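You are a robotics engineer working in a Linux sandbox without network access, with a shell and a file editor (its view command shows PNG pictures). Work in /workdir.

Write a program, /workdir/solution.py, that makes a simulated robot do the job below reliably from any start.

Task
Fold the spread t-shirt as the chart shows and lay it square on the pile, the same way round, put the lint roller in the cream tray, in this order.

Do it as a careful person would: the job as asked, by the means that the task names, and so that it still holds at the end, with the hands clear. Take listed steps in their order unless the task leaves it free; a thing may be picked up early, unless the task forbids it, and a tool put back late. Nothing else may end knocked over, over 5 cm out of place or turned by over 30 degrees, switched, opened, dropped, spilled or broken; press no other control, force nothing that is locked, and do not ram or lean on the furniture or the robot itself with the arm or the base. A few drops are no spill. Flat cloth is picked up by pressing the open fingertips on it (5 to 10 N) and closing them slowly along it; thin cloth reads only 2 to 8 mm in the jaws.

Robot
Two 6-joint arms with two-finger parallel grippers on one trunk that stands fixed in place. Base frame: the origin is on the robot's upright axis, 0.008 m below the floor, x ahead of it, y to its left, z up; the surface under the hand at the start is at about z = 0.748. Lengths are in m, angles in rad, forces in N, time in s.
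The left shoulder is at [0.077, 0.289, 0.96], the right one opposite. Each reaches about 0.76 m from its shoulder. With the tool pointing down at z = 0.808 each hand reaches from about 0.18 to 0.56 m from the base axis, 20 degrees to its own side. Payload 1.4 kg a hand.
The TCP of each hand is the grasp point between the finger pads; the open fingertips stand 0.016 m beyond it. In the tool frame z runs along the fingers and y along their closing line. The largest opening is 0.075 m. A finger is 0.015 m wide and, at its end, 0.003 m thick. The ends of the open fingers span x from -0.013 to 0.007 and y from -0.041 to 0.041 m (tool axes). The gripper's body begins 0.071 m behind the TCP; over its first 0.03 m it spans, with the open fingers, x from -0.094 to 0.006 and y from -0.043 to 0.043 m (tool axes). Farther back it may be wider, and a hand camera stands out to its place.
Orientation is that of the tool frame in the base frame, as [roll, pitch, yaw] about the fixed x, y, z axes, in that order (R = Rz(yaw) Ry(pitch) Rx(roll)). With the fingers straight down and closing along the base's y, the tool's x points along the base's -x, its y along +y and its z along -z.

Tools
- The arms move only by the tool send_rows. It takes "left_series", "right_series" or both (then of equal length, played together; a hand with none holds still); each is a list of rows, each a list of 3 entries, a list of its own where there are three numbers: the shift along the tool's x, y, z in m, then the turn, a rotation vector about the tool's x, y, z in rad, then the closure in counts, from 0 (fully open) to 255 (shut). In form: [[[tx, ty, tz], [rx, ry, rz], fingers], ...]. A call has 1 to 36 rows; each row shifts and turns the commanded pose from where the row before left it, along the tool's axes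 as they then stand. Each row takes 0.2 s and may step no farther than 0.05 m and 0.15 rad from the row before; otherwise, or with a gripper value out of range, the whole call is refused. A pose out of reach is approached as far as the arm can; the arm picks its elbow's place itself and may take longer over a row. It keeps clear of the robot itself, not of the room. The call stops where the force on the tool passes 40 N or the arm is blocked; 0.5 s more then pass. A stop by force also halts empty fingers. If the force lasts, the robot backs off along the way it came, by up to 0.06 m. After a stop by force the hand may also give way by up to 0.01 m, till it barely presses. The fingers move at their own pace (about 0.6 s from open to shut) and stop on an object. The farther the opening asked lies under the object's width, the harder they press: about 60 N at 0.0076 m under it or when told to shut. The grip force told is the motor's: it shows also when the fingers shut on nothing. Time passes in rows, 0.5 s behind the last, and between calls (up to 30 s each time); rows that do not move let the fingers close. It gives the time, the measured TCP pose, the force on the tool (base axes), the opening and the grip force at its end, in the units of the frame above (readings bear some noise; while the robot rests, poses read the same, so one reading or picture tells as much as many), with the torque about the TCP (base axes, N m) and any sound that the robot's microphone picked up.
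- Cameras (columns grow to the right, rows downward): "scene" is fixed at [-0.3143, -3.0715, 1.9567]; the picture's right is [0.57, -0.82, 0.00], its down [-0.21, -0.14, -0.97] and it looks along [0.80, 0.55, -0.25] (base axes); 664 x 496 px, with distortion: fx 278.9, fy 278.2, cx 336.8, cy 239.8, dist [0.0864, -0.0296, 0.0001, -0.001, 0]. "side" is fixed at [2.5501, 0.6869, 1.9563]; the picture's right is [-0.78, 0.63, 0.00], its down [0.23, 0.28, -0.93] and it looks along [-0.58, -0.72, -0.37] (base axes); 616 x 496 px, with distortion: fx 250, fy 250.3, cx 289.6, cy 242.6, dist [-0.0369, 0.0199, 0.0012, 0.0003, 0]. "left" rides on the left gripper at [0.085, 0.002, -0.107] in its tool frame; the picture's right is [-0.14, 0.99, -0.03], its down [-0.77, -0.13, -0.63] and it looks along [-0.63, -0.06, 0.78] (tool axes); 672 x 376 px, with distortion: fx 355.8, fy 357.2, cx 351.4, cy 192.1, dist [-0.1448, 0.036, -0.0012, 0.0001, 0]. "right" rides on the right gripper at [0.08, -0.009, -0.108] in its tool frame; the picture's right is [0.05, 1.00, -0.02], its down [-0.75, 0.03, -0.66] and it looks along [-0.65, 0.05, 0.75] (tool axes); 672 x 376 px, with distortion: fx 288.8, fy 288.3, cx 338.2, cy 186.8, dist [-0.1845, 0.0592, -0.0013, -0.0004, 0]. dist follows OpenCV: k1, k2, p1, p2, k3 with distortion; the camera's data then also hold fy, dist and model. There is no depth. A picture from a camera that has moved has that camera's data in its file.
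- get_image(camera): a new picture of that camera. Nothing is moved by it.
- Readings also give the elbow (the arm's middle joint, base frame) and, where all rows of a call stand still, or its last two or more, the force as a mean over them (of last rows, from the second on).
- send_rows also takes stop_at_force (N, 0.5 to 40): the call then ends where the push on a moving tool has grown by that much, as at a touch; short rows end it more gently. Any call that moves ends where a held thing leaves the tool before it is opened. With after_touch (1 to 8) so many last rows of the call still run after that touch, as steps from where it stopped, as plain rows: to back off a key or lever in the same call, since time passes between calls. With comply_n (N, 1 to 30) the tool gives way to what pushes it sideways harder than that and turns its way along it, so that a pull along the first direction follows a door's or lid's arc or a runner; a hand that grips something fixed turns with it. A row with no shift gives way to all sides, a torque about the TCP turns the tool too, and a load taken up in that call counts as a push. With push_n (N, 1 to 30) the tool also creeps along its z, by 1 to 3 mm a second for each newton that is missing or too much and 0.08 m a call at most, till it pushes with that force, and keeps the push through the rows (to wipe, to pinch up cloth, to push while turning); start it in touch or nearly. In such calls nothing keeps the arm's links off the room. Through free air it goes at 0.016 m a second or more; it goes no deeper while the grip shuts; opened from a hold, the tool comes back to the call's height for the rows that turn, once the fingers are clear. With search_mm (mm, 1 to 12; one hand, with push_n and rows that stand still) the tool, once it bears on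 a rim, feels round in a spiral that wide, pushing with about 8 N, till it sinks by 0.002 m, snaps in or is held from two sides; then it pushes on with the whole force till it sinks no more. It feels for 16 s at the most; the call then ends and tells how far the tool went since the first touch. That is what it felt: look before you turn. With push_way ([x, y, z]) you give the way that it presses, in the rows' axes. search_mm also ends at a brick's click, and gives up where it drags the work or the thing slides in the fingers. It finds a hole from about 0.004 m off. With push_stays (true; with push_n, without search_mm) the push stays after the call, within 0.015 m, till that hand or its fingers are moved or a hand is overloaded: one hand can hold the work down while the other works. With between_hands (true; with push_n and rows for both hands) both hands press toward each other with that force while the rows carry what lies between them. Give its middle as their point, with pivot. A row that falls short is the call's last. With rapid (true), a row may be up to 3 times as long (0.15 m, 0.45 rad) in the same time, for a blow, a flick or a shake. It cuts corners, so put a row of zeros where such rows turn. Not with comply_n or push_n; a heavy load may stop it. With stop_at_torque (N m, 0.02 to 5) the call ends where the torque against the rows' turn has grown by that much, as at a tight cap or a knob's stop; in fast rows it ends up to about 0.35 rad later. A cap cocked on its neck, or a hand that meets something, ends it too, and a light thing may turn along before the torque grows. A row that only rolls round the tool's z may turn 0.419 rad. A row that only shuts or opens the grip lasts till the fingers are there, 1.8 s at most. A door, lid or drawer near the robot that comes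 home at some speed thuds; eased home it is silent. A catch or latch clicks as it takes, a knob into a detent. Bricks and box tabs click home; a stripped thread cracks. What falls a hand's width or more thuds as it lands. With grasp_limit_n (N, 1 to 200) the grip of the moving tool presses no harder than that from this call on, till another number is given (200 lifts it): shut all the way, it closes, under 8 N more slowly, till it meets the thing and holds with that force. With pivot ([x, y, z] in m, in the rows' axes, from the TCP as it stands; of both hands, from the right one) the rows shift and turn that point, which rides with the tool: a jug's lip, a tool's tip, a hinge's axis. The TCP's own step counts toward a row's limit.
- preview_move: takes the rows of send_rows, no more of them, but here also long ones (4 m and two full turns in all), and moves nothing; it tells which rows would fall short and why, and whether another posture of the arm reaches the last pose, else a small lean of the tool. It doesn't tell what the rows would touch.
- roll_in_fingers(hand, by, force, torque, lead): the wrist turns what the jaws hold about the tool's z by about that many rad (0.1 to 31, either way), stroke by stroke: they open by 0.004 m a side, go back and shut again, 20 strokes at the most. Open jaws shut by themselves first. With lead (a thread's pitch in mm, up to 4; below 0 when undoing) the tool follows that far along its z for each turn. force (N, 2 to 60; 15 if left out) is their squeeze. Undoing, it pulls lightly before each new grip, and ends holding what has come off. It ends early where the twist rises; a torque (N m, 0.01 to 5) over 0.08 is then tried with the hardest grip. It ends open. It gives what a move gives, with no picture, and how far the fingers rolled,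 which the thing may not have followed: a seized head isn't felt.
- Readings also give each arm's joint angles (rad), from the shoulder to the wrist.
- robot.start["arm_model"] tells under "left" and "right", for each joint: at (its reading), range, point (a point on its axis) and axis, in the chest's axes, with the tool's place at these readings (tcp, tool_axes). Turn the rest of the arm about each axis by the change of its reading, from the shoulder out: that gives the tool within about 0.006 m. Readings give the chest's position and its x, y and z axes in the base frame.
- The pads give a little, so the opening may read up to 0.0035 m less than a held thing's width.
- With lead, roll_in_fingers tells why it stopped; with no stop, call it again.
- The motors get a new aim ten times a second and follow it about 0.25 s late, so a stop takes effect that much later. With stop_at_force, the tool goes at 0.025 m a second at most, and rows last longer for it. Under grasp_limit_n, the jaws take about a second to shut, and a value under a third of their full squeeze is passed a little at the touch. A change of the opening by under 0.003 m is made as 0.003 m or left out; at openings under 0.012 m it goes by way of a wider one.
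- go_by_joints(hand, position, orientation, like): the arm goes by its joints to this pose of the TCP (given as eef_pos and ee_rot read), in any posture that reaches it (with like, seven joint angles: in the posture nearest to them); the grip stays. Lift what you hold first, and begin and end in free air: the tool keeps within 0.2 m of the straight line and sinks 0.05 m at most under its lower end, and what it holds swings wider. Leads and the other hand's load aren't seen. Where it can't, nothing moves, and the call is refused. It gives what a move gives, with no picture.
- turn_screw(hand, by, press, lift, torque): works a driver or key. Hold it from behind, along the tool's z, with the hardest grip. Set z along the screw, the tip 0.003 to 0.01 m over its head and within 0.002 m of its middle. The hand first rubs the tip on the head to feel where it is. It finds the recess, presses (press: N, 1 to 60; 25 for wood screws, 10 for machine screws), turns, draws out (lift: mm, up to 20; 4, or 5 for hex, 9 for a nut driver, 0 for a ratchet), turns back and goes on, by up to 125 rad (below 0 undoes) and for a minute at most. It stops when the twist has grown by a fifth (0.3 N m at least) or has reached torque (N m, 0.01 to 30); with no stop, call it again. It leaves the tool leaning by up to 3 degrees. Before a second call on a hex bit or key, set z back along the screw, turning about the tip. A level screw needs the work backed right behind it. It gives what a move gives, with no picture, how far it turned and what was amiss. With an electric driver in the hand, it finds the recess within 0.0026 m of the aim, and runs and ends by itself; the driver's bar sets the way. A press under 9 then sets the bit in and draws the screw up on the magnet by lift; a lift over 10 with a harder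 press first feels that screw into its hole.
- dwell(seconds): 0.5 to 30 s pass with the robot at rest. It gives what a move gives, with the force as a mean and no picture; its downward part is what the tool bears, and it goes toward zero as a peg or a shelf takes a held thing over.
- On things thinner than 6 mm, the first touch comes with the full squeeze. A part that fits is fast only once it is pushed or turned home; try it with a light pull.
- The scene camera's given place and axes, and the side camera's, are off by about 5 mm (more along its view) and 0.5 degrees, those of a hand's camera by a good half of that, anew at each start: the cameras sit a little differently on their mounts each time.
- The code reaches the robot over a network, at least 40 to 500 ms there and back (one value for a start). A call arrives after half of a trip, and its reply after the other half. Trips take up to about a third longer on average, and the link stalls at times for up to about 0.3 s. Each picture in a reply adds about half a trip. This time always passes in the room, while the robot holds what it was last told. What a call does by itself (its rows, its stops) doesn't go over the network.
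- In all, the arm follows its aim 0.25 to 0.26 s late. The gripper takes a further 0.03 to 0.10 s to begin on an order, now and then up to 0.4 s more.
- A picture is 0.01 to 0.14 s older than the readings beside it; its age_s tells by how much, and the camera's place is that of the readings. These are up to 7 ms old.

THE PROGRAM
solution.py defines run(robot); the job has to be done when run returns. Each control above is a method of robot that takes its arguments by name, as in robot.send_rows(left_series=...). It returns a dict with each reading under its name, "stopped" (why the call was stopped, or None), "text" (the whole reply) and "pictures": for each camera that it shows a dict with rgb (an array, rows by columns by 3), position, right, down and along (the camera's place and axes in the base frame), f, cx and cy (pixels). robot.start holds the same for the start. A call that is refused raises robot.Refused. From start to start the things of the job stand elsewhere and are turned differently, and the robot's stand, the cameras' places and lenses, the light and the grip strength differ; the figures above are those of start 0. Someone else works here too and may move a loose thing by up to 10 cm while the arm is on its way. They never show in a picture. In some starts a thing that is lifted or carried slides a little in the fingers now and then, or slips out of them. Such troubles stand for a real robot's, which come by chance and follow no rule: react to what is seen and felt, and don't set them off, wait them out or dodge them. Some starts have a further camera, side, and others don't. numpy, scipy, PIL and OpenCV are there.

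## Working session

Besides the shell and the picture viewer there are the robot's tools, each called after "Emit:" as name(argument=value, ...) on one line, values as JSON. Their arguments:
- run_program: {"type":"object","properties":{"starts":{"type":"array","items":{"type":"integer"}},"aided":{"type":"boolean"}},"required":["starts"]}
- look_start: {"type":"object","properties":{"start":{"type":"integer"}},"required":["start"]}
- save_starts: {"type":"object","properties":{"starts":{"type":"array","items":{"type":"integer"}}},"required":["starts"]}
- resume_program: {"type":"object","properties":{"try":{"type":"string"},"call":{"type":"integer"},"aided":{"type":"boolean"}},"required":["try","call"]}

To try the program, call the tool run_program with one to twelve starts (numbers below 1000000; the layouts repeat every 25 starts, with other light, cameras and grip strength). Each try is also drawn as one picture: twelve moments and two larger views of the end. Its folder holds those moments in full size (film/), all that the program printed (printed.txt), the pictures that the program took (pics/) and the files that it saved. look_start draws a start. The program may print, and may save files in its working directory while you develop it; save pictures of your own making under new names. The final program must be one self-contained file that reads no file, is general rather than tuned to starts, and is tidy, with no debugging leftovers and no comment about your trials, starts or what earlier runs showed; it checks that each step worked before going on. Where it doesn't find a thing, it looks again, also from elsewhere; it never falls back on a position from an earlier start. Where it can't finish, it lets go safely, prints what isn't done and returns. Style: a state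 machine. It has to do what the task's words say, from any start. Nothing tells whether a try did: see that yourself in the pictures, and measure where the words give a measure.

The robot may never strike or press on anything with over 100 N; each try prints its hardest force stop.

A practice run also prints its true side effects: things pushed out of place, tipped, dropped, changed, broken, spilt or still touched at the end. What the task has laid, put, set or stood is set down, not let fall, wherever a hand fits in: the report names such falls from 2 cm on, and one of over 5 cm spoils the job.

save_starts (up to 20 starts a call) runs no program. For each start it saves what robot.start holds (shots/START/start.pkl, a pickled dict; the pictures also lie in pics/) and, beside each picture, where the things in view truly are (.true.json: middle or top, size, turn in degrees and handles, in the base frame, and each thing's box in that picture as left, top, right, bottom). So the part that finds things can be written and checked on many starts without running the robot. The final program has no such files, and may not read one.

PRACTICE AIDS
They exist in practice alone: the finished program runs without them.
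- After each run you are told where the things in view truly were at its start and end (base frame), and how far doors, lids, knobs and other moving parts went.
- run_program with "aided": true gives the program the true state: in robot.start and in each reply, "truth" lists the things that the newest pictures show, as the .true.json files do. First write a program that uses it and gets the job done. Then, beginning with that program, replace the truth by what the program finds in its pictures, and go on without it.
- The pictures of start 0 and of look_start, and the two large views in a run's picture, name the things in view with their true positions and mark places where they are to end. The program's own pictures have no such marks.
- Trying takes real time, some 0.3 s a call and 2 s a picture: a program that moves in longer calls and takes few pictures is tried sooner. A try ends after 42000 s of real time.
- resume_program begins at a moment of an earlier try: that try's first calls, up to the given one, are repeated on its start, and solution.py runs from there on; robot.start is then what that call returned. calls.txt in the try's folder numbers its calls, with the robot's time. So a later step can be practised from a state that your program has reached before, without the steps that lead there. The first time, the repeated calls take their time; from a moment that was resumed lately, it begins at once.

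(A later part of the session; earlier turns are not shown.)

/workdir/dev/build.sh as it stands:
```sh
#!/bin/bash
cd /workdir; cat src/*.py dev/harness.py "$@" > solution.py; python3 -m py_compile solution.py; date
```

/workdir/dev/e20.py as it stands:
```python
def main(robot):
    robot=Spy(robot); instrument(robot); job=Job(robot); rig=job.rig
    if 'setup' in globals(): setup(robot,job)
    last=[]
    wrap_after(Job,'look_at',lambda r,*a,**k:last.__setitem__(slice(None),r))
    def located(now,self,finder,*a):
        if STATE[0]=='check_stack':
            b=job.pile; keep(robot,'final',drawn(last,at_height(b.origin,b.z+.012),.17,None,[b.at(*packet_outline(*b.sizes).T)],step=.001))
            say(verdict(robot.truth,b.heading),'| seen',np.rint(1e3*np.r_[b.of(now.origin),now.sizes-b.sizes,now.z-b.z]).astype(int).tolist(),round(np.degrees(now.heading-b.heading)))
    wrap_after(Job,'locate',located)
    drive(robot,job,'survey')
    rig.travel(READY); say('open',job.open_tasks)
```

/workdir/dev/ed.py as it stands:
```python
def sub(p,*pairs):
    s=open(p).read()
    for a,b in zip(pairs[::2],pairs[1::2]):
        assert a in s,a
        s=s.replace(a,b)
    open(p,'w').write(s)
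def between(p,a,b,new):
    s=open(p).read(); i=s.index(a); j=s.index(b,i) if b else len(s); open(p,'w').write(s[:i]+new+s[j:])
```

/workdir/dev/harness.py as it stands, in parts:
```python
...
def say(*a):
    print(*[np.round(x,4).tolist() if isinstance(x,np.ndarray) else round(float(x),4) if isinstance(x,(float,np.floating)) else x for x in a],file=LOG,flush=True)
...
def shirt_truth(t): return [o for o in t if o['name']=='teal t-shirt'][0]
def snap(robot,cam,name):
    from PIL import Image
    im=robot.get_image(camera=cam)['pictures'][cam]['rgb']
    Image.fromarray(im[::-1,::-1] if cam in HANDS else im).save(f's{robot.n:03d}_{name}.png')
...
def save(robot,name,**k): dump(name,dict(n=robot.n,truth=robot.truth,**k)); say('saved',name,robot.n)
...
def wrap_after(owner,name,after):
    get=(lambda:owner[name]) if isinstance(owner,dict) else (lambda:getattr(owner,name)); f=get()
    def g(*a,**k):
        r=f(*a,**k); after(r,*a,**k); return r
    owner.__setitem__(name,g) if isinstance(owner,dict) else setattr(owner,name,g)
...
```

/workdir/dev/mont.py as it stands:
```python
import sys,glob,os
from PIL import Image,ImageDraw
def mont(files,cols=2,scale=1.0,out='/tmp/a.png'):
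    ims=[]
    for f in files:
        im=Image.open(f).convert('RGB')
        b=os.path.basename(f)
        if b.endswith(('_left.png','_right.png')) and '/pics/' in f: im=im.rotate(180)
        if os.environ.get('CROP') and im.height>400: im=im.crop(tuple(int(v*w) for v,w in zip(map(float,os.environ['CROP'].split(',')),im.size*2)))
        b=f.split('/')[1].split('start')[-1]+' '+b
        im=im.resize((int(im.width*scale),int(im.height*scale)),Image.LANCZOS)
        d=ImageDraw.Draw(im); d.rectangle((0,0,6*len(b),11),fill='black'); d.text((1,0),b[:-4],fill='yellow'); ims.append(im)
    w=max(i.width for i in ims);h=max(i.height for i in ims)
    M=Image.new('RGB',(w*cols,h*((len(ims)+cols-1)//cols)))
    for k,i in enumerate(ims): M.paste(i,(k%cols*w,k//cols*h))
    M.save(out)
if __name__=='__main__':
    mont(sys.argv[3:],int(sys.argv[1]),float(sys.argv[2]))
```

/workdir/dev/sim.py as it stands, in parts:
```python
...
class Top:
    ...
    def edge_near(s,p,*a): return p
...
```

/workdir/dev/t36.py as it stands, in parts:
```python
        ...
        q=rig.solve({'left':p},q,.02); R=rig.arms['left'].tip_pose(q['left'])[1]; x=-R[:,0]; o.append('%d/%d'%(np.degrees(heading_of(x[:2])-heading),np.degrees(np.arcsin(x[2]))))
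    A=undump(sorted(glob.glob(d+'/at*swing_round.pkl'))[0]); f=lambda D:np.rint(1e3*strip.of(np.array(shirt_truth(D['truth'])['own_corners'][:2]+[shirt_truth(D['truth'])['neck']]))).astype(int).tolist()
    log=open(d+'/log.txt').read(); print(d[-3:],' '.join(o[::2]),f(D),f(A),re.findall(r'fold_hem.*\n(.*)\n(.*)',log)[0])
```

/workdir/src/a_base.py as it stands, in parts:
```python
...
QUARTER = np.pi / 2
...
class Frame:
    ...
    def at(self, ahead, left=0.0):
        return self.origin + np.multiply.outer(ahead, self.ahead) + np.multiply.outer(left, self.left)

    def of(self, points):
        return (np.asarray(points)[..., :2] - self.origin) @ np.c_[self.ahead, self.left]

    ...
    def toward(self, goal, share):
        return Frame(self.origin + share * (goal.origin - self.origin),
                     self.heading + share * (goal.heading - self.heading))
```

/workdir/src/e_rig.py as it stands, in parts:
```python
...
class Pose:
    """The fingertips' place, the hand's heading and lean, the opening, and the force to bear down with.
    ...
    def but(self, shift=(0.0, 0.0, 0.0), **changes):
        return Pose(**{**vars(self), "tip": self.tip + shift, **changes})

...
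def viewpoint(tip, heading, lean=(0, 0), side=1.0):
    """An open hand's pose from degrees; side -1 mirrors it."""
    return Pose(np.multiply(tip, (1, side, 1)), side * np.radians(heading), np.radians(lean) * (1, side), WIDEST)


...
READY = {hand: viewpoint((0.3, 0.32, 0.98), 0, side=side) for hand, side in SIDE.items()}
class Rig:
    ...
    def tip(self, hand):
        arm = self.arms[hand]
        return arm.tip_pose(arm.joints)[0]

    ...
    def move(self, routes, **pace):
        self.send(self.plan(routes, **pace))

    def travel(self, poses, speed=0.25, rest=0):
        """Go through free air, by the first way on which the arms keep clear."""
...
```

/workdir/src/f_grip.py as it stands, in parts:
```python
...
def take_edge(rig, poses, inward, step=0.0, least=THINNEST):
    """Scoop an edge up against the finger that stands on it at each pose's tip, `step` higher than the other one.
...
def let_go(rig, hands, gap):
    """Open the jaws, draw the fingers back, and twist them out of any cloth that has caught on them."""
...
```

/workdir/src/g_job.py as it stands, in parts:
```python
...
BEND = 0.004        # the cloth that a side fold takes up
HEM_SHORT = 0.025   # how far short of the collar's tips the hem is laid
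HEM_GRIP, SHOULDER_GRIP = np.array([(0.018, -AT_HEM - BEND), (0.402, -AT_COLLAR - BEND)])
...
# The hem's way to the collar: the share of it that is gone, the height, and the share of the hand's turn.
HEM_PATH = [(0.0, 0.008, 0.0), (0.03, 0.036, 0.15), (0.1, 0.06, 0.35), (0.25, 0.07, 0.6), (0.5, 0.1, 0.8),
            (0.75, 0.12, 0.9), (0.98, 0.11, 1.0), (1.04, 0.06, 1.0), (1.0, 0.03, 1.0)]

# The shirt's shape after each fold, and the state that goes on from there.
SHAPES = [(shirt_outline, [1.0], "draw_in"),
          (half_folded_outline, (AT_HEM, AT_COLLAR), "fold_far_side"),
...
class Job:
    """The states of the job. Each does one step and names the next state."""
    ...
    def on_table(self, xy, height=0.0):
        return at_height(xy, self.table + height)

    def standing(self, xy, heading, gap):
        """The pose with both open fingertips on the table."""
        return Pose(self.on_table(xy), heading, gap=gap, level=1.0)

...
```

```bash
cd /workdir; cat > dev/e27.py <<'E'
SRC=['042_']; UNTIL='swing_round'
RUN=int(re.findall(r'(\d+)_start',os.getcwd())[0])
# share gone, height, share of lean, twist, aside(+near)
BASE=[(*p,0,0) for p in HEM_PATH]
LOW=[(0,.008,0,0,0),(.02,.022,.3,0,0),(.08,.03,.7,0,0),(.16,.03,1,0,0),(.3,.04,1,0,0),(.5,.08,1,0,0),(.75,.115,1,0,0),(.98,.11,1,0,0),(1.04,.06,1,0,0),(1,.03,1,0,0)]
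HIGH=[(0,.008,0,0,0),(.04,.04,.15,0,0),(.15,.08,.35,0,0),(.35,.12,.6,0,0),(.6,.16,.8,0,0),(.8,.16,.9,0,0),(.98,.12,1,0,0),(1.04,.06,1,0,0),(1,.03,1,0,0)]
VAR={43:BASE,44:LOW,45:HIGH}
def fold_hem(self):
        rig, strip, length = self.rig, self.shirt, self.sizes[2]; robot=rig.robot
        depth, heading = 0.028, strip.heading - QUARTER
        spot = self.top.edge_near(strip.origin, -strip.ahead, 0.012) + depth * strip.ahead
        rig.travel({"right": viewpoint((*strip.at(-.12,-.07),self.table+.2),60)})
        held = take_edge(rig, {"left": self.standing(spot, heading, 0.046)}, {"left": strip.ahead}, 0.001)
        end = Pose(self.on_table(strip.at(length - HEM_SHORT - depth), 0.03), heading, -0.9 * strip.ahead)
        route = [held["left"].toward(end, turned).but(tip=self.on_table(held["left"].toward(end, gone).tip[:2]+aside*strip.left, height),heading=heading+twist)
                 for gone, height, turned,twist,aside in VAR[RUN]]
        for k,p in enumerate(route):
            rig.move({'left':p},speed=.13,tolerance=.01)
            if k>1: snap(robot,'right',f'hem{k}')
        let_go(rig, ["left"], 0.03)
        say('hem',np.rint(1e3*strip.of(np.array(shirt_truth(robot.truth)['own_corners'][:2]))))
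        self.folds = 3
        return "inspect"
Job.fold_hem=fold_hem
E
dev/build.sh dev/e22.py dev/e27.py
```

```text
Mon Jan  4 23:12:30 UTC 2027
```

Emit:
resume_program(try="042_start155", call=101, aided=true)

```text
start 155: the program ran to its end; ended at 217 s after 46 calls; force stops 0; side effects: none; picture: runs/043_start155/film.png
truly, at the start (base frame, m): teal t-shirt middle [0.49, 0.142, 0.749], its own corners (two of the hem, then the upper outer ends) [[0.261, 0.313, 0.748], [0.255, -0.02, 0.749], [0.6, -0.113, 0.749], [0.609, 0.392, 0.749]], the middle of its top edge [0.693, 0.138, 0.748], 100% lying open; lint roller middle [0.351, -0.447, 0.766], turned -79.0 degrees; tee tray top [0.564, -0.332, 0.751], turned -77.0 degrees; folded teal t-shirt middle [0.357, -0.245, 0.796]; small fig jam jar middle [0.395, -0.773, 0.774], turned -100.0 degrees; folded teal t-shirt middle [0.351, -0.245, 0.776]; folded teal t-shirt middle [0.358, -0.25, 0.756]; small pepper jelly jar middle [0.288, -0.847, 0.774], turned -144.0 degrees
truly, at the end (base frame, m): teal t-shirt middle [0.382, 0.318, 0.761], its own corners (two of the hem, then the upper outer ends) [[0.417, 0.442, 0.748], [0.407, 0.379, 0.773], [0.439, 0.339, 0.752], [0.339, 0.344, 0.76]], the middle of its top edge [0.387, 0.424, 0.748], 26% lying open; lint roller middle [0.351, -0.447, 0.766], turned -79.0 degrees; tee tray top [0.564, -0.332, 0.751], turned -77.0 degrees; folded teal t-shirt middle [0.357, -0.245, 0.796]; folded teal t-shirt middle [0.351, -0.245, 0.776]; folded teal t-shirt middle [0.358, -0.25, 0.756]; cream tray middle [0.564, -0.332, 0.762], turned -77.0 degrees
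```

Emit:
resume_program(try="042_start155", call=101, aided=true)

```text
start 155: the program ran to its end; ended at 219 s after 49 calls; force stops 0; side effects: none; picture: runs/044_start155/film.png
truly, at the start (base frame, m): teal t-shirt middle [0.49, 0.142, 0.749], its own corners (two of the hem, then the upper outer ends) [[0.261, 0.313, 0.748], [0.255, -0.02, 0.749], [0.6, -0.113, 0.749], [0.609, 0.392, 0.749]], the middle of its top edge [0.693, 0.138, 0.748], 100% lying open; lint roller middle [0.351, -0.447, 0.766], turned -79.0 degrees; tee tray top [0.564, -0.332, 0.751], turned -77.0 degrees; folded teal t-shirt middle [0.357, -0.245, 0.796]; small fig jam jar middle [0.395, -0.773, 0.774], turned -100.0 degrees; folded teal t-shirt middle [0.351, -0.245, 0.776]; folded teal t-shirt middle [0.358, -0.25, 0.756]; small pepper jelly jar middle [0.288, -0.847, 0.774], turned -144.0 degrees
truly, at the end (base frame, m): teal t-shirt middle [0.381, 0.317, 0.762], its own corners (two of the hem, then the upper outer ends) [[0.414, 0.445, 0.748], [0.386, 0.322, 0.764], [0.439, 0.338, 0.752], [0.341, 0.343, 0.762]], the middle of its top edge [0.386, 0.423, 0.748], 26% lying open; lint roller middle [0.351, -0.447, 0.766], turned -79.0 degrees; tee tray top [0.564, -0.332, 0.751], turned -77.0 degrees; folded teal t-shirt middle [0.357, -0.245, 0.796]; folded teal t-shirt middle [0.351, -0.245, 0.776]; folded teal t-shirt middle [0.358, -0.25, 0.756]; cream tray middle [0.564, -0.332, 0.762], turned -77.0 degrees
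```

Emit:
resume_program(try="042_start155", call=101, aided=true)

```text
start 155: the program ran to its end; ended at 216 s after 46 calls; force stops 0; side effects: none; picture: runs/045_start155/film.png
truly, at the start (base frame, m): teal t-shirt middle [0.49, 0.142, 0.749], its own corners (two of the hem, then the upper outer ends) [[0.261, 0.313, 0.748], [0.255, -0.02, 0.749], [0.6, -0.113, 0.749], [0.609, 0.392, 0.749]], the middle of its top edge [0.693, 0.138, 0.748], 100% lying open; lint roller middle [0.351, -0.447, 0.766], turned -79.0 degrees; tee tray top [0.564, -0.332, 0.751], turned -77.0 degrees; folded teal t-shirt middle [0.357, -0.245, 0.796]; small fig jam jar middle [0.395, -0.773, 0.774], turned -100.0 degrees; folded teal t-shirt middle [0.351, -0.245, 0.776]; folded teal t-shirt middle [0.358, -0.25, 0.756]; small pepper jelly jar middle [0.288, -0.847, 0.774], turned -144.0 degrees
truly, at the end (base frame, m): teal t-shirt middle [0.381, 0.321, 0.76], its own corners (two of the hem, then the upper outer ends) [[0.409, 0.456, 0.748], [0.392, 0.4, 0.779], [0.439, 0.338, 0.752], [0.339, 0.343, 0.761]], the middle of its top edge [0.387, 0.422, 0.748], 26% lying open; lint roller middle [0.351, -0.447, 0.766], turned -79.0 degrees; tee tray top [0.564, -0.332, 0.751], turned -77.0 degrees; folded teal t-shirt middle [0.357, -0.245, 0.796]; folded teal t-shirt middle [0.351, -0.245, 0.776]; folded teal t-shirt middle [0.358, -0.25, 0.756]; cream tray middle [0.564, -0.332, 0.762], turned -77.0 degrees
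```

```bash
cd /workdir; cat > dev/hem.py <<'E'
import sys,glob
from PIL import Image
rows=[]
for r in sys.argv[1:]:
    d=glob.glob(f'/workdir/runs/{r}_*')[0]; H=sorted(glob.glob(d+'/s*_hem*.png')); H=[H[i] for i in (-6,-5,-4,-3,-2)]
    rows.append([Image.open(f).crop((150,40,672,376)).resize((313,202)) for f in H]+[Image.open(sorted(glob.glob(d+'/s*pack.png'))[0]).resize((202,202))])
M=Image.new('RGB',(313*5+202,202*len(rows)))
for j,r in enumerate(rows):
    for i,im in enumerate(r): M.paste(im,(313*i,202*j))
M.save('/tmp/a.png')
E
python3 dev/hem.py 043 044 045
```

```text
(no output)
```

View /tmp/a.png

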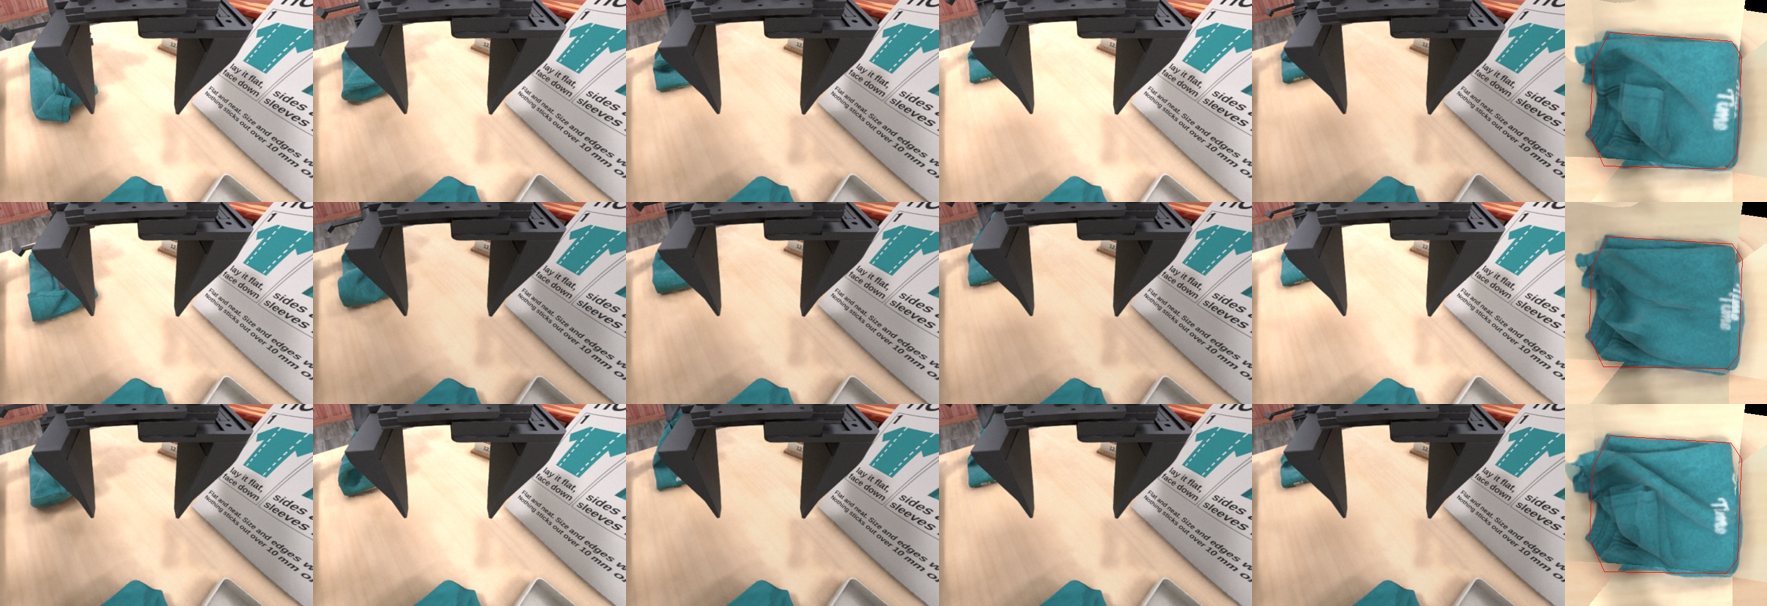

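```bash
cd /workdir; cd dev; python3 - <<'E'
from ed import *
sub('e27.py','viewpoint((*strip.at(-.12,-.07),self.table+.2),60)','viewpoint((*strip.at(.1,-.17),self.table+.25),110)',
'VAR={43:BASE,44:LOW,45:HIGH}','VAR={46:LOW}',"            if k>1: snap(robot,'right',f'hem{k}')","            snap(robot,'left',f'hem{k}')",'rig.travel({"right": viewpoint((*strip.at(.1,-.17),self.table+.25),110)})','rig.travel({"right": READY["right"]}); wrap_after(globals(),"bear_down",lambda *a:snap(robot,"left","down"))')
E
cd ..; dev/build.sh dev/e22.py dev/e27.py; cat runs/044_*/log.txt
```

```text
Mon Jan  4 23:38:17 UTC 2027
from /workdir/runs/042_start155/at101_fold_hem.pkl
fold_hem 101
 shut l4.8[0, 5, -1]
hem [[440.0, -38.0], [316.0, -16.0]]
inspect 142
 fit pack [0.368, 0.325] 88 [0.214, 0.186] 0.96
```

Emit:
resume_program(try="042_start155", call=101, aided=true)

```text
start 155: the program ran to its end; ended at 212 s after 52 calls; force stops 0; side effects: none; picture: runs/046_start155/film.png
truly, at the start (base frame, m): teal t-shirt middle [0.49, 0.142, 0.749], its own corners (two of the hem, then the upper outer ends) [[0.261, 0.313, 0.748], [0.255, -0.02, 0.749], [0.6, -0.113, 0.749], [0.609, 0.392, 0.749]], the middle of its top edge [0.693, 0.138, 0.748], 100% lying open; lint roller middle [0.351, -0.447, 0.766], turned -79.0 degrees; tee tray top [0.564, -0.332, 0.751], turned -77.0 degrees; folded teal t-shirt middle [0.357, -0.245, 0.796]; small fig jam jar middle [0.395, -0.773, 0.774], turned -100.0 degrees; folded teal t-shirt middle [0.351, -0.245, 0.776]; folded teal t-shirt middle [0.358, -0.25, 0.756]; small pepper jelly jar middle [0.288, -0.847, 0.774], turned -144.0 degrees
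truly, at the end (base frame, m): teal t-shirt middle [0.378, 0.313, 0.762], its own corners (two of the hem, then the upper outer ends) [[0.389, 0.413, 0.759], [0.34, 0.307, 0.769], [0.44, 0.336, 0.752], [0.344, 0.342, 0.76]], the middle of its top edge [0.388, 0.422, 0.748], 26% lying open; lint roller middle [0.351, -0.447, 0.766], turned -79.0 degrees; tee tray top [0.564, -0.332, 0.751], turned -77.0 degrees; folded teal t-shirt middle [0.357, -0.245, 0.796]; folded teal t-shirt middle [0.351, -0.245, 0.776]; folded teal t-shirt middle [0.358, -0.25, 0.756]; cream tray middle [0.564, -0.332, 0.762], turned -77.0 degrees
```

```bash
cd /workdir; d=runs/046_start155; python3 dev/mont.py 3 0.75 $d/s*down.png $d/s*hem[0134569].png $d/s*pack.png
```

```text
(no output)
```

View /tmp/a.png

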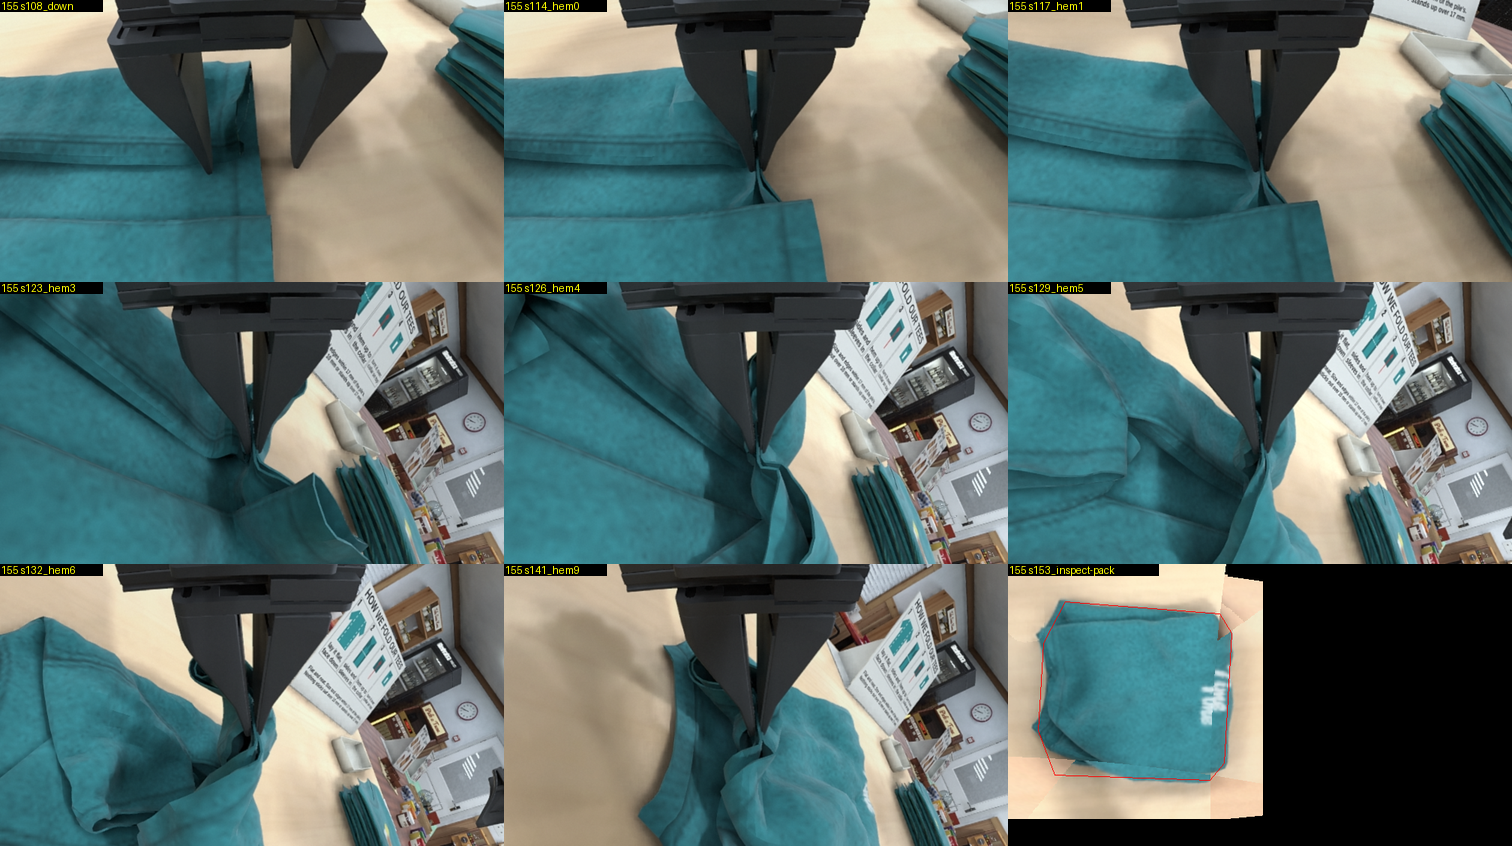

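```bash
cd /workdir/dev; python3 - <<'E'
from ed import *
g='/workdir/src/g_job.py'
between(g,'HEM_PATH = ',"\n# The shirt's shape after",'''HEM_PATH = [(0.0, 0.008, 0.0), (0.02, 0.022, 0.3), (0.08, 0.03, 0.7), (0.16, 0.032, 1.0), (0.3, 0.042, 1.0),
            (0.5, 0.08, 1.0), (0.75, 0.115, 1.0), (0.98, 0.11, 1.0), (1.04, 0.06, 1.0), (1.0, 0.03, 1.0)]
''')
sub(g,'''        depth, heading = 0.028, strip.heading - QUARTER
        spot = self.top.edge_near(strip.origin, -strip.ahead, 0.012) + depth * strip.ahead''','''        depth, aside, heading = 0.028, 0.008, strip.heading - QUARTER
        spot = self.top.edge_near(strip.at(0.0, aside), -strip.ahead, 0.012) + depth * strip.ahead''',
'strip.at(length - HEM_SHORT - depth)','strip.at(length - HEM_SHORT - depth, aside)','HEM_SHORT = 0.025','HEM_SHORT = 0.027')
E
python3 sim.py | grep -v '^The ' | tail -4; cd ..; dev/build.sh dev/e20.py; sed -n '/def take_roller/,/def lay_roller/p' src/g_job.py
```

```text
0 near 0.265 pile [ 0.39 -0.24] -27 t 261 jump 0.42 clear -0.012 cpu 6 ok
1 near 0.287 pile [ 0.46 -0.23] -6 t 257 jump 0.45 clear -0.001 cpu 6 ok
7 near 0.265 pile [ 0.32 -0.3 ] 4 t 260 jump 0.42 clear -0.002 cpu 6 ok
16 near 0.278 pile [ 0.44 -0.2 ] 12 t 258 jump 0.44 clear -0.010 cpu 5 ok
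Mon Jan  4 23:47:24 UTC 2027
    def take_roller(self):
        """Take the lint roller by its handle."""
        rig = self.rig
        self.tray = self.locate(find_tray, self.tray, (1.2, 0.0, -1.2), 0.05)
        self.roller = roller = self.locate(find_roller, self.roller, (-1.2, 0.0, 1.0), 0.02)
        outward = heading_of(roller.origin - rig.arms["right"].foot)
        heading = outward + wrap(2 * (roller.heading - outward)) / 2
        pose = self.standing(roller.at(HANDLE_GRIP), heading, 0.042)
        pose = pose.but((roller.z - 0.013 - self.table) * UP, lean=0.3 * way(heading))
        views = rig.look({"right": pose.but(at_height(-0.06 * way(heading), 0.11))})
        seen = find_handle(views, at_height(roller.origin, roller.z), 0.2)
        aside = roller.of(seen.at(-0.045))[1]
        if norm(seen.origin - roller.origin) > 0.035 or abs(aside) > 0.012 or seen.ahead @ roller.ahead < 0.98:
            raise NotFound("the lint roller has been moved")
        pose = pose.but(at_height(aside * roller.left, 0.0))
        rig.move({"right": pose.but(0.035 * UP)}, speed=0.1, rest=1)
        rig.move({"right": pose.but(rig.lag("right"))}, speed=0.03)
        grip(rig, ["right"], 0.009, 0.028, 30.0)
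        return "lay_roller"

    def lay_roller(self):
```

Emit:
run_program(starts=[175,158,180,155,157,159,162,163,166,171,173,165], aided=true)

```text
start 175: the program ran to its end; ended at 374 s after 264 calls; force stops 0; side effects: none; picture: runs/047_start175/film.png
truly, at the start (base frame, m): teal t-shirt middle [0.589, 0.255, 0.75], its own corners (two of the hem, then the upper outer ends) [[0.364, 0.431, 0.749], [0.35, 0.098, 0.75], [0.693, -0.002, 0.75], [0.713, 0.503, 0.75]], the middle of its top edge [0.791, 0.247, 0.749], 100% lying open; lint roller middle [0.413, -0.414, 0.768], turned -117.0 degrees; tee tray top [0.588, -0.281, 0.752], turned -91.0 degrees; folded teal t-shirt middle [0.389, -0.241, 0.797]; folded teal t-shirt middle [0.384, -0.238, 0.777]; folded teal t-shirt middle [0.388, -0.246, 0.757]; cream tray middle [0.588, -0.281, 0.763], turned -91.0 degrees; folding chart middle [0.766, -0.302, 0.88], turned -100.0 degrees
truly, at the end (base frame, m): teal t-shirt middle [0.37, -0.236, 0.813], its own corners (two of the hem, then the upper outer ends) [[0.416, -0.25, 0.809], [0.431, -0.322, 0.806], [0.446, -0.218, 0.819], [0.368, -0.297, 0.81]], the middle of its top edge [0.487, -0.28, 0.81], 29% lying open; lint roller middle [0.584, -0.278, 0.772], turned -2.0 degrees; tee tray top [0.588, -0.281, 0.752], turned -91.0 degrees; folded teal t-shirt middle [0.388, -0.24, 0.793]; folded teal t-shirt middle [0.384, -0.237, 0.774]; folded teal t-shirt middle [0.387, -0.246, 0.757]; cream tray middle [0.588, -0.281, 0.763], turned -91.0 degrees
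The shirt lies on the pile, within 12 mm of its edges.
The lint roller lies in the tray.

start 158: the program ran to its end; ended at 382 s after 264 calls; force stops 0; side effects: none; picture: runs/047_start158/film.png
truly, at the start (base frame, m): teal t-shirt middle [0.492, 0.148, 0.743], its own corners (two of the hem, then the upper outer ends) [[0.245, 0.291, 0.743], [0.278, -0.04, 0.743], [0.63, -0.092, 0.744], [0.581, 0.41, 0.744]], the middle of its top edge [0.694, 0.168, 0.743], 100% lying open; lint roller middle [0.353, -0.529, 0.762], turned -93.0 degrees; tee tray top [0.529, -0.357, 0.745], turned -91.0 degrees; folded teal t-shirt middle [0.341, -0.313, 0.791]; folded teal t-shirt middle [0.336, -0.312, 0.77]; folded teal t-shirt middle [0.342, -0.318, 0.751]; cream tray middle [0.529, -0.357, 0.757], turned -91.0 degrees
truly, at the end (base frame, m): teal t-shirt middle [0.328, -0.306, 0.802], its own corners (two of the hem, then the upper outer ends) [[0.419, -0.269, 0.803], [0.422, -0.339, 0.802], [0.377, -0.244, 0.815], [0.358, -0.362, 0.803]], the middle of its top edge [0.448, -0.303, 0.803], 27% lying open; lint roller middle [0.528, -0.359, 0.766], turned 0.0 degrees; tee tray top [0.529, -0.357, 0.745], turned -91.0 degrees; folded teal t-shirt middle [0.339, -0.313, 0.784]; folded teal t-shirt middle [0.335, -0.312, 0.767]; folded teal t-shirt middle [0.342, -0.318, 0.75]; cream tray middle [0.529, -0.357, 0.757], turned -91.0 degrees
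The shirt lies on the pile, within 8 mm of its edges.
The lint roller lies in the tray.

start 180: the program ran to its end; ended at 378 s after 264 calls; force stops 0; side effects: none; picture: runs/047_start180/film.png
truly, at the start (base frame, m): teal t-shirt middle [0.49, 0.142, 0.749], its own corners (two of the hem, then the upper outer ends) [[0.261, 0.313, 0.748], [0.255, -0.02, 0.749], [0.6, -0.113, 0.749], [0.609, 0.392, 0.749]], the middle of its top edge [0.693, 0.138, 0.748], 100% lying open; lint roller middle [0.351, -0.447, 0.766], turned -79.0 degrees; tee tray top [0.564, -0.332, 0.751], turned -77.0 degrees; folded teal t-shirt middle [0.357, -0.245, 0.796]; folded teal t-shirt middle [0.351, -0.245, 0.776]; folded teal t-shirt middle [0.358, -0.25, 0.756]; cream tray middle [0.564, -0.332, 0.762], turned -77.0 degrees
truly, at the end (base frame, m): teal t-shirt middle [0.342, -0.24, 0.809], its own corners (two of the hem, then the upper outer ends) [[0.39, -0.191, 0.807], [0.427, -0.263, 0.803], [0.396, -0.186, 0.811], [0.388, -0.259, 0.816]], the middle of its top edge [0.459, -0.218, 0.808], 27% lying open; lint roller middle [0.572, -0.332, 0.771], turned 12.0 degrees; tee tray top [0.564, -0.332, 0.751], turned -77.0 degrees; folded teal t-shirt middle [0.354, -0.245, 0.79]; folded teal t-shirt middle [0.35, -0.245, 0.773]; folded teal t-shirt middle [0.358, -0.25, 0.755]; cream tray middle [0.564, -0.332, 0.762], turned -77.0 degrees
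The shirt lies on the pile, within 8 mm of its edges.
The lint roller lies in the tray.

start 155: the program ran to its end; ended at 412 s after 264 calls; force stops 0; side effects: none; picture: runs/047_start155/film.png
truly, at the start (base frame, m): teal t-shirt middle [0.49, 0.142, 0.749], its own corners (two of the hem, then the upper outer ends) [[0.261, 0.313, 0.748], [0.255, -0.02, 0.749], [0.6, -0.113, 0.749], [0.609, 0.392, 0.749]], the middle of its top edge [0.693, 0.138, 0.748], 100% lying open; lint roller middle [0.351, -0.447, 0.766], turned -79.0 degrees; tee tray top [0.564, -0.332, 0.751], turned -77.0 degrees; folded teal t-shirt middle [0.357, -0.245, 0.796]; small fig jam jar middle [0.395, -0.773, 0.774], turned -100.0 degrees; folded teal t-shirt middle [0.351, -0.245, 0.776]; folded teal t-shirt middle [0.358, -0.25, 0.756]; small pepper jelly jar middle [0.288, -0.847, 0.774], turned -144.0 degrees
truly, at the end (base frame, m): teal t-shirt middle [0.344, -0.249, 0.806], its own corners (two of the hem, then the upper outer ends) [[0.431, -0.214, 0.808], [0.42, -0.286, 0.808], [0.388, -0.191, 0.812], [0.383, -0.279, 0.801]], the middle of its top edge [0.462, -0.217, 0.808], 29% lying open; lint roller middle [0.571, -0.335, 0.771], turned 12.0 degrees; tee tray top [0.564, -0.332, 0.751], turned -77.0 degrees; folded teal t-shirt middle [0.351, -0.247, 0.787]; folded teal t-shirt middle [0.349, -0.245, 0.77]; folded teal t-shirt middle [0.358, -0.25, 0.754]; cream tray middle [0.564, -0.332, 0.762], turned -77.0 degrees
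The shirt lies on the pile, within 9 mm of its edges.
The lint roller lies in the tray.

start 157: the program ran to its end; ended at 516 s after 299 calls; force stops 0; side effects: none; picture: runs/047_start157/film.png
truly, at the start (base frame, m): teal t-shirt middle [0.518, 0.146, 0.751], its own corners (two of the hem, then the upper outer ends) [[0.326, 0.356, 0.751], [0.258, 0.03, 0.751], [0.579, -0.125, 0.752], [0.682, 0.369, 0.752]], the middle of its top edge [0.717, 0.104, 0.751], 100% lying open; lint roller middle [0.306, -0.452, 0.769], turned -91.0 degrees; tee tray top [0.497, -0.365, 0.753], turned -107.0 degrees; folded teal t-shirt middle [0.315, -0.295, 0.799]; folded teal t-shirt middle [0.309, -0.294, 0.778]; folded teal t-shirt middle [0.316, -0.299, 0.759]; cream tray middle [0.497, -0.365, 0.764], turned -107.0 degrees; folding chart middle [0.721, -0.283, 0.882], turned -94.0 degrees
truly, at the end (base frame, m): teal t-shirt middle [0.285, -0.3, 0.816], its own corners (two of the hem, then the upper outer ends) [[0.357, -0.269, 0.815], [0.367, -0.313, 0.818], [0.332, -0.243, 0.824], [0.347, -0.337, 0.817]], the middle of its top edge [0.409, -0.303, 0.811], 28% lying open; lint roller middle [0.498, -0.357, 0.773], turned -19.0 degrees; tee tray top [0.497, -0.365, 0.753], turned -107.0 degrees; folded teal t-shirt middle [0.314, -0.294, 0.796]; folded teal t-shirt middle [0.308, -0.294, 0.777]; folded teal t-shirt middle [0.315, -0.299, 0.758]; cream tray middle [0.497, -0.365, 0.764], turned -107.0 degrees; folding chart middle [0.721, -0.283, 0.882], turned -94.0 degrees
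The shirt lies on the pile, within 19 mm of its edges.
The lint roller lies in the tray.

start 159: the program ran to its end; ended at 359 s after 264 calls; force stops 0; side effects: none; picture: runs/047_start159/film.png
truly, at the start (base frame, m): teal t-shirt middle [0.447, 0.295, 0.743], its own corners (two of the hem, then the upper outer ends) [[0.17, 0.363, 0.743], [0.294, 0.054, 0.743], [0.647, 0.103, 0.744], [0.459, 0.572, 0.744]], the middle of its top edge [0.635, 0.37, 0.743], 100% lying open; lint roller middle [0.365, -0.348, 0.76], turned -66.0 degrees; tee tray top [0.541, -0.202, 0.745], turned -84.0 degrees; folded teal t-shirt middle [0.335, -0.158, 0.791]; folded teal t-shirt middle [0.33, -0.158, 0.771]; folded teal t-shirt middle [0.336, -0.163, 0.751]; cream tray middle [0.541, -0.202, 0.757], turned -84.0 degrees; folding chart middle [0.736, -0.218, 0.874], turned -77.0 degrees
truly, at the end (base frame, m): teal t-shirt middle [0.321, -0.156, 0.802], its own corners (two of the hem, then the upper outer ends) [[0.408, -0.092, 0.798], [0.416, -0.222, 0.801], [0.383, -0.106, 0.803], [0.347, -0.194, 0.799]], the middle of its top edge [0.442, -0.139, 0.802], 29% lying open; lint roller middle [0.543, -0.201, 0.764], turned 5.0 degrees; tee tray top [0.541, -0.202, 0.745], turned -84.0 degrees; folded teal t-shirt middle [0.334, -0.158, 0.784]; folded teal t-shirt middle [0.329, -0.158, 0.767]; folded teal t-shirt middle [0.336, -0.163, 0.75]; cream tray middle [0.541, -0.202, 0.757], turned -84.0 degrees; small fig jam jar middle [0.403, -0.653, 0.769], turned -22.0 degrees; small pepper jelly jar middle [0.323, -0.676, 0.769], turned -110.0 degrees
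The shirt lies on the pile, within 12 mm of its edges.
The lint roller lies in the tray.

start 162: the program ran to its end; ended at 356 s after 264 calls; force stops 0; side effects: none; picture: runs/047_start162/film.png
truly, at the start (base frame, m): teal t-shirt middle [0.527, 0.153, 0.746], its own corners (two of the hem, then the upper outer ends) [[0.279, 0.296, 0.746], [0.313, -0.036, 0.746], [0.666, -0.086, 0.747], [0.615, 0.416, 0.747]], the middle of its top edge [0.728, 0.174, 0.745], 100% lying open; lint roller middle [0.442, -0.466, 0.764], turned -83.0 degrees; tee tray top [0.608, -0.383, 0.748], turned -83.0 degrees; folded teal t-shirt middle [0.409, -0.207, 0.794]; folded teal t-shirt middle [0.404, -0.208, 0.773]; folded teal t-shirt middle [0.411, -0.212, 0.754]; cream tray middle [0.608, -0.383, 0.758], turned -83.0 degrees
truly, at the end (base frame, m): teal t-shirt middle [0.394, -0.223, 0.81], its own corners (two of the hem, then the upper outer ends) [[0.436, -0.165, 0.808], [0.491, -0.248, 0.803], [0.443, -0.17, 0.816], [0.453, -0.25, 0.808]], the middle of its top edge [0.518, -0.206, 0.806], 30% lying open; lint roller middle [0.607, -0.379, 0.768], turned 4.0 degrees; tee tray top [0.608, -0.383, 0.748], turned -83.0 degrees; folded teal t-shirt middle [0.408, -0.207, 0.79]; folded teal t-shirt middle [0.403, -0.208, 0.771]; folded teal t-shirt middle [0.411, -0.212, 0.753]; cream tray middle [0.608, -0.383, 0.758], turned -83.0 degrees
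The shirt lies on the pile, within 25 mm of its edges.
The lint roller lies in the tray.

start 163: the program ran to its end; ended at 489 s after 277 calls; force stops 0; side effects: none; picture: runs/047_start163/film.png
truly, at the start (base frame, m): teal t-shirt middle [0.446, 0.258, 0.75], its own corners (two of the hem, then the upper outer ends) [[0.181, 0.364, 0.75], [0.261, 0.041, 0.75], [0.618, 0.041, 0.751], [0.497, 0.531, 0.751]], the middle of its top edge [0.643, 0.307, 0.75], 100% lying open; lint roller middle [0.356, -0.397, 0.769], turned -59.0 degrees; tee tray top [0.518, -0.239, 0.752], turned -86.0 degrees; folded teal t-shirt middle [0.33, -0.189, 0.798]; folded teal t-shirt middle [0.325, -0.188, 0.778]; folded teal t-shirt middle [0.331, -0.194, 0.758]; cream tray middle [0.518, -0.239, 0.763], turned -86.0 degrees; folding chart middle [0.731, -0.186, 0.881], turned -91.0 degrees
truly, at the end (base frame, m): teal t-shirt middle [0.302, -0.19, 0.811], its own corners (two of the hem, then the upper outer ends) [[0.343, -0.183, 0.81], [0.394, -0.23, 0.804], [0.364, -0.139, 0.818], [0.354, -0.235, 0.813]], the middle of its top edge [0.424, -0.194, 0.81], 28% lying open; lint roller middle [0.358, -0.405, 0.769], turned -80.0 degrees; tee tray top [0.518, -0.239, 0.752], turned -86.0 degrees; folded teal t-shirt middle [0.328, -0.188, 0.793]; folded teal t-shirt middle [0.324, -0.188, 0.775]; folded teal t-shirt middle [0.331, -0.194, 0.757]; small pepper jelly jar middle [0.289, -0.678, 0.779], turned -120.0 degrees; cream tray middle [0.518, -0.239, 0.763], turned -86.0 degrees; small fig jam jar middle [0.41, -0.736, 0.779], turned -108.0 degrees; small chow chow jar middle [0.264, -0.809, 0.779], turned -19.0 degrees; small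 peach jam jar middle [0.399, -0.813, 0.779], turned -125.0 degrees; short divider middle [0.543, -0.735, 0.77], turned -143.0 degrees
The shirt lies on the pile, within 24 mm of its edges.

start 166: the program ran to its end; ended at 464 s after 283 calls; force stops 0; side effects: none; picture: runs/047_start166/film.png
truly, at the start (base frame, m): teal t-shirt middle [0.57, 0.212, 0.747], its own corners (two of the hem, then the upper outer ends) [[0.317, 0.344, 0.747], [0.365, 0.014, 0.747], [0.72, -0.021, 0.748], [0.647, 0.478, 0.748]], the middle of its top edge [0.771, 0.241, 0.747], 100% lying open; lint roller middle [0.469, -0.405, 0.764], turned -86.0 degrees; tee tray top [0.629, -0.272, 0.749], turned -82.0 degrees; folded teal t-shirt middle [0.439, -0.199, 0.795]; folded teal t-shirt middle [0.433, -0.199, 0.774]; folded teal t-shirt middle [0.44, -0.203, 0.755]; cream tray middle [0.629, -0.272, 0.761], turned -82.0 degrees
truly, at the end (base frame, m): teal t-shirt middle [0.422, -0.202, 0.808], its own corners (two of the hem, then the upper outer ends) [[0.457, -0.17, 0.807], [0.506, -0.217, 0.801], [0.499, -0.166, 0.804], [0.459, -0.214, 0.805]], the middle of its top edge [0.543, -0.186, 0.807], 30% lying open; lint roller middle [0.624, -0.266, 0.768], turned 6.0 degrees; tee tray top [0.629, -0.272, 0.749], turned -82.0 degrees; folded teal t-shirt middle [0.436, -0.199, 0.79]; folded teal t-shirt middle [0.432, -0.199, 0.772]; folded teal t-shirt middle [0.44, -0.203, 0.754]; cream tray middle [0.629, -0.272, 0.761], turned -82.0 degrees
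The shirt lies on the pile, within 18 mm of its edges.
The lint roller lies in the tray.

start 171: the program ran to its end; ended at 390 s after 264 calls; force stops 0; side effects: none; picture: runs/047_start171/film.png
truly, at the start (base frame, m): teal t-shirt middle [0.562, 0.276, 0.749], its own corners (two of the hem, then the upper outer ends) [[0.294, 0.375, 0.749], [0.383, 0.054, 0.749], [0.739, 0.063, 0.75], [0.604, 0.55, 0.75]], the middle of its top edge [0.757, 0.33, 0.749], 100% lying open; lint roller middle [0.386, -0.342, 0.765], turned -112.0 degrees; tee tray top [0.443, -0.468, 0.751], turned 8.0 degrees; folded teal t-shirt middle [0.432, -0.163, 0.797]; folded teal t-shirt middle [0.427, -0.163, 0.777]; folded teal t-shirt middle [0.433, -0.168, 0.757]; cream tray middle [0.443, -0.468, 0.762], turned 8.0 degrees; folding chart middle [0.746, -0.259, 0.88], turned -100.0 degrees
truly, at the end (base frame, m): teal t-shirt middle [0.415, -0.167, 0.812], its own corners (two of the hem, then the upper outer ends) [[0.497, -0.104, 0.81], [0.517, -0.187, 0.809], [0.467, -0.126, 0.82], [0.447, -0.202, 0.811]], the middle of its top edge [0.534, -0.168, 0.808], 30% lying open; lint roller middle [0.447, -0.468, 0.769], turned -82.0 degrees; tee tray top [0.443, -0.468, 0.751], turned 8.0 degrees; folded teal t-shirt middle [0.431, -0.163, 0.793]; folded teal t-shirt middle [0.426, -0.163, 0.775]; cream tray middle [0.443, -0.468, 0.762], turned 8.0 degrees; folded teal t-shirt middle [0.433, -0.168, 0.756]
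The shirt lies on the pile, within 14 mm of its edges.
The lint roller lies in the tray.

start 173: the program ran to its end; ended at 376 s after 267 calls; force stops 0; side effects: none; picture: runs/047_start173/film.png
truly, at the start (base frame, m): teal t-shirt middle [0.497, 0.225, 0.741], its own corners (two of the hem, then the upper outer ends) [[0.263, 0.39, 0.741], [0.266, 0.057, 0.741], [0.613, -0.026, 0.742], [0.609, 0.479, 0.742]], the middle of its top edge [0.699, 0.227, 0.741], 100% lying open; lint roller middle [0.303, -0.471, 0.758], turned -56.0 degrees; tee tray top [0.503, -0.319, 0.743], turned -107.0 degrees; folded teal t-shirt middle [0.325, -0.228, 0.789]; folded teal t-shirt middle [0.32, -0.226, 0.768]; folded teal t-shirt middle [0.325, -0.233, 0.749]; cream tray middle [0.503, -0.319, 0.753], turned -107.0 degrees; folding chart middle [0.727, -0.327, 0.872], turned -81.0 degrees
truly, at the end (base frame, m): teal t-shirt middle [0.293, -0.221, 0.804], its own corners (two of the hem, then the upper outer ends) [[0.378, -0.184, 0.799], [0.362, -0.267, 0.806], [0.353, -0.198, 0.812], [0.351, -0.266, 0.806]], the middle of its top edge [0.41, -0.262, 0.801], 29% lying open; lint roller middle [0.502, -0.316, 0.762], turned -17.0 degrees; tee tray top [0.505, -0.319, 0.743], turned -106.0 degrees; folded teal t-shirt middle [0.324, -0.227, 0.785]; folded teal t-shirt middle [0.319, -0.225, 0.766]; folded teal t-shirt middle [0.325, -0.232, 0.748]; cream tray middle [0.505, -0.319, 0.753], turned -106.0 degrees; folding chart middle [0.727, -0.327, 0.872], turned -81.0 degrees
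The shirt lies on the pile, within 30 mm of its edges.
The lint roller lies in the tray.

start 165: the program ran to its end; ended at 347 s after 265 calls; force stops 0; side effects: none; picture: runs/047_start165/film.png
truly, at the start (base frame, m): teal t-shirt middle [0.474, 0.208, 0.747], its own corners (two of the hem, then the upper outer ends) [[0.238, 0.369, 0.746], [0.247, 0.036, 0.747], [0.595, -0.041, 0.747], [0.582, 0.464, 0.747]], the middle of its top edge [0.676, 0.214, 0.746], 100% lying open; lint roller middle [0.334, -0.424, 0.766], turned -77.0 degrees; tee tray top [0.517, -0.263, 0.748], turned -87.0 degrees; folded teal t-shirt middle [0.313, -0.245, 0.794]; folded teal t-shirt middle [0.308, -0.245, 0.774]; folded teal t-shirt middle [0.314, -0.25, 0.754]; cream tray middle [0.517, -0.263, 0.758], turned -87.0 degrees; folding chart middle [0.725, -0.288, 0.877], turned -85.0 degrees
truly, at the end (base frame, m): teal t-shirt middle [0.296, -0.242, 0.81], its own corners (two of the hem, then the upper outer ends) [[0.359, -0.206, 0.806], [0.391, -0.27, 0.804], [0.356, -0.195, 0.816], [0.347, -0.273, 0.808]], the middle of its top edge [0.418, -0.231, 0.806], 30% lying open; lint roller middle [0.509, -0.26, 0.769], turned 3.0 degrees; tee tray top [0.517, -0.263, 0.748], turned -87.0 degrees; folded teal t-shirt middle [0.312, -0.245, 0.79]; folded teal t-shirt middle [0.307, -0.245, 0.772]; folded teal t-shirt middle [0.314, -0.25, 0.754]; cream tray middle [0.517, -0.263, 0.758], turned -87.0 degrees; folding chart middle [0.725, -0.288, 0.877], turned -85.0 degrees
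The shirt lies on the pile, within 13 mm of its edges.
The lint roller lies in the tray.
```

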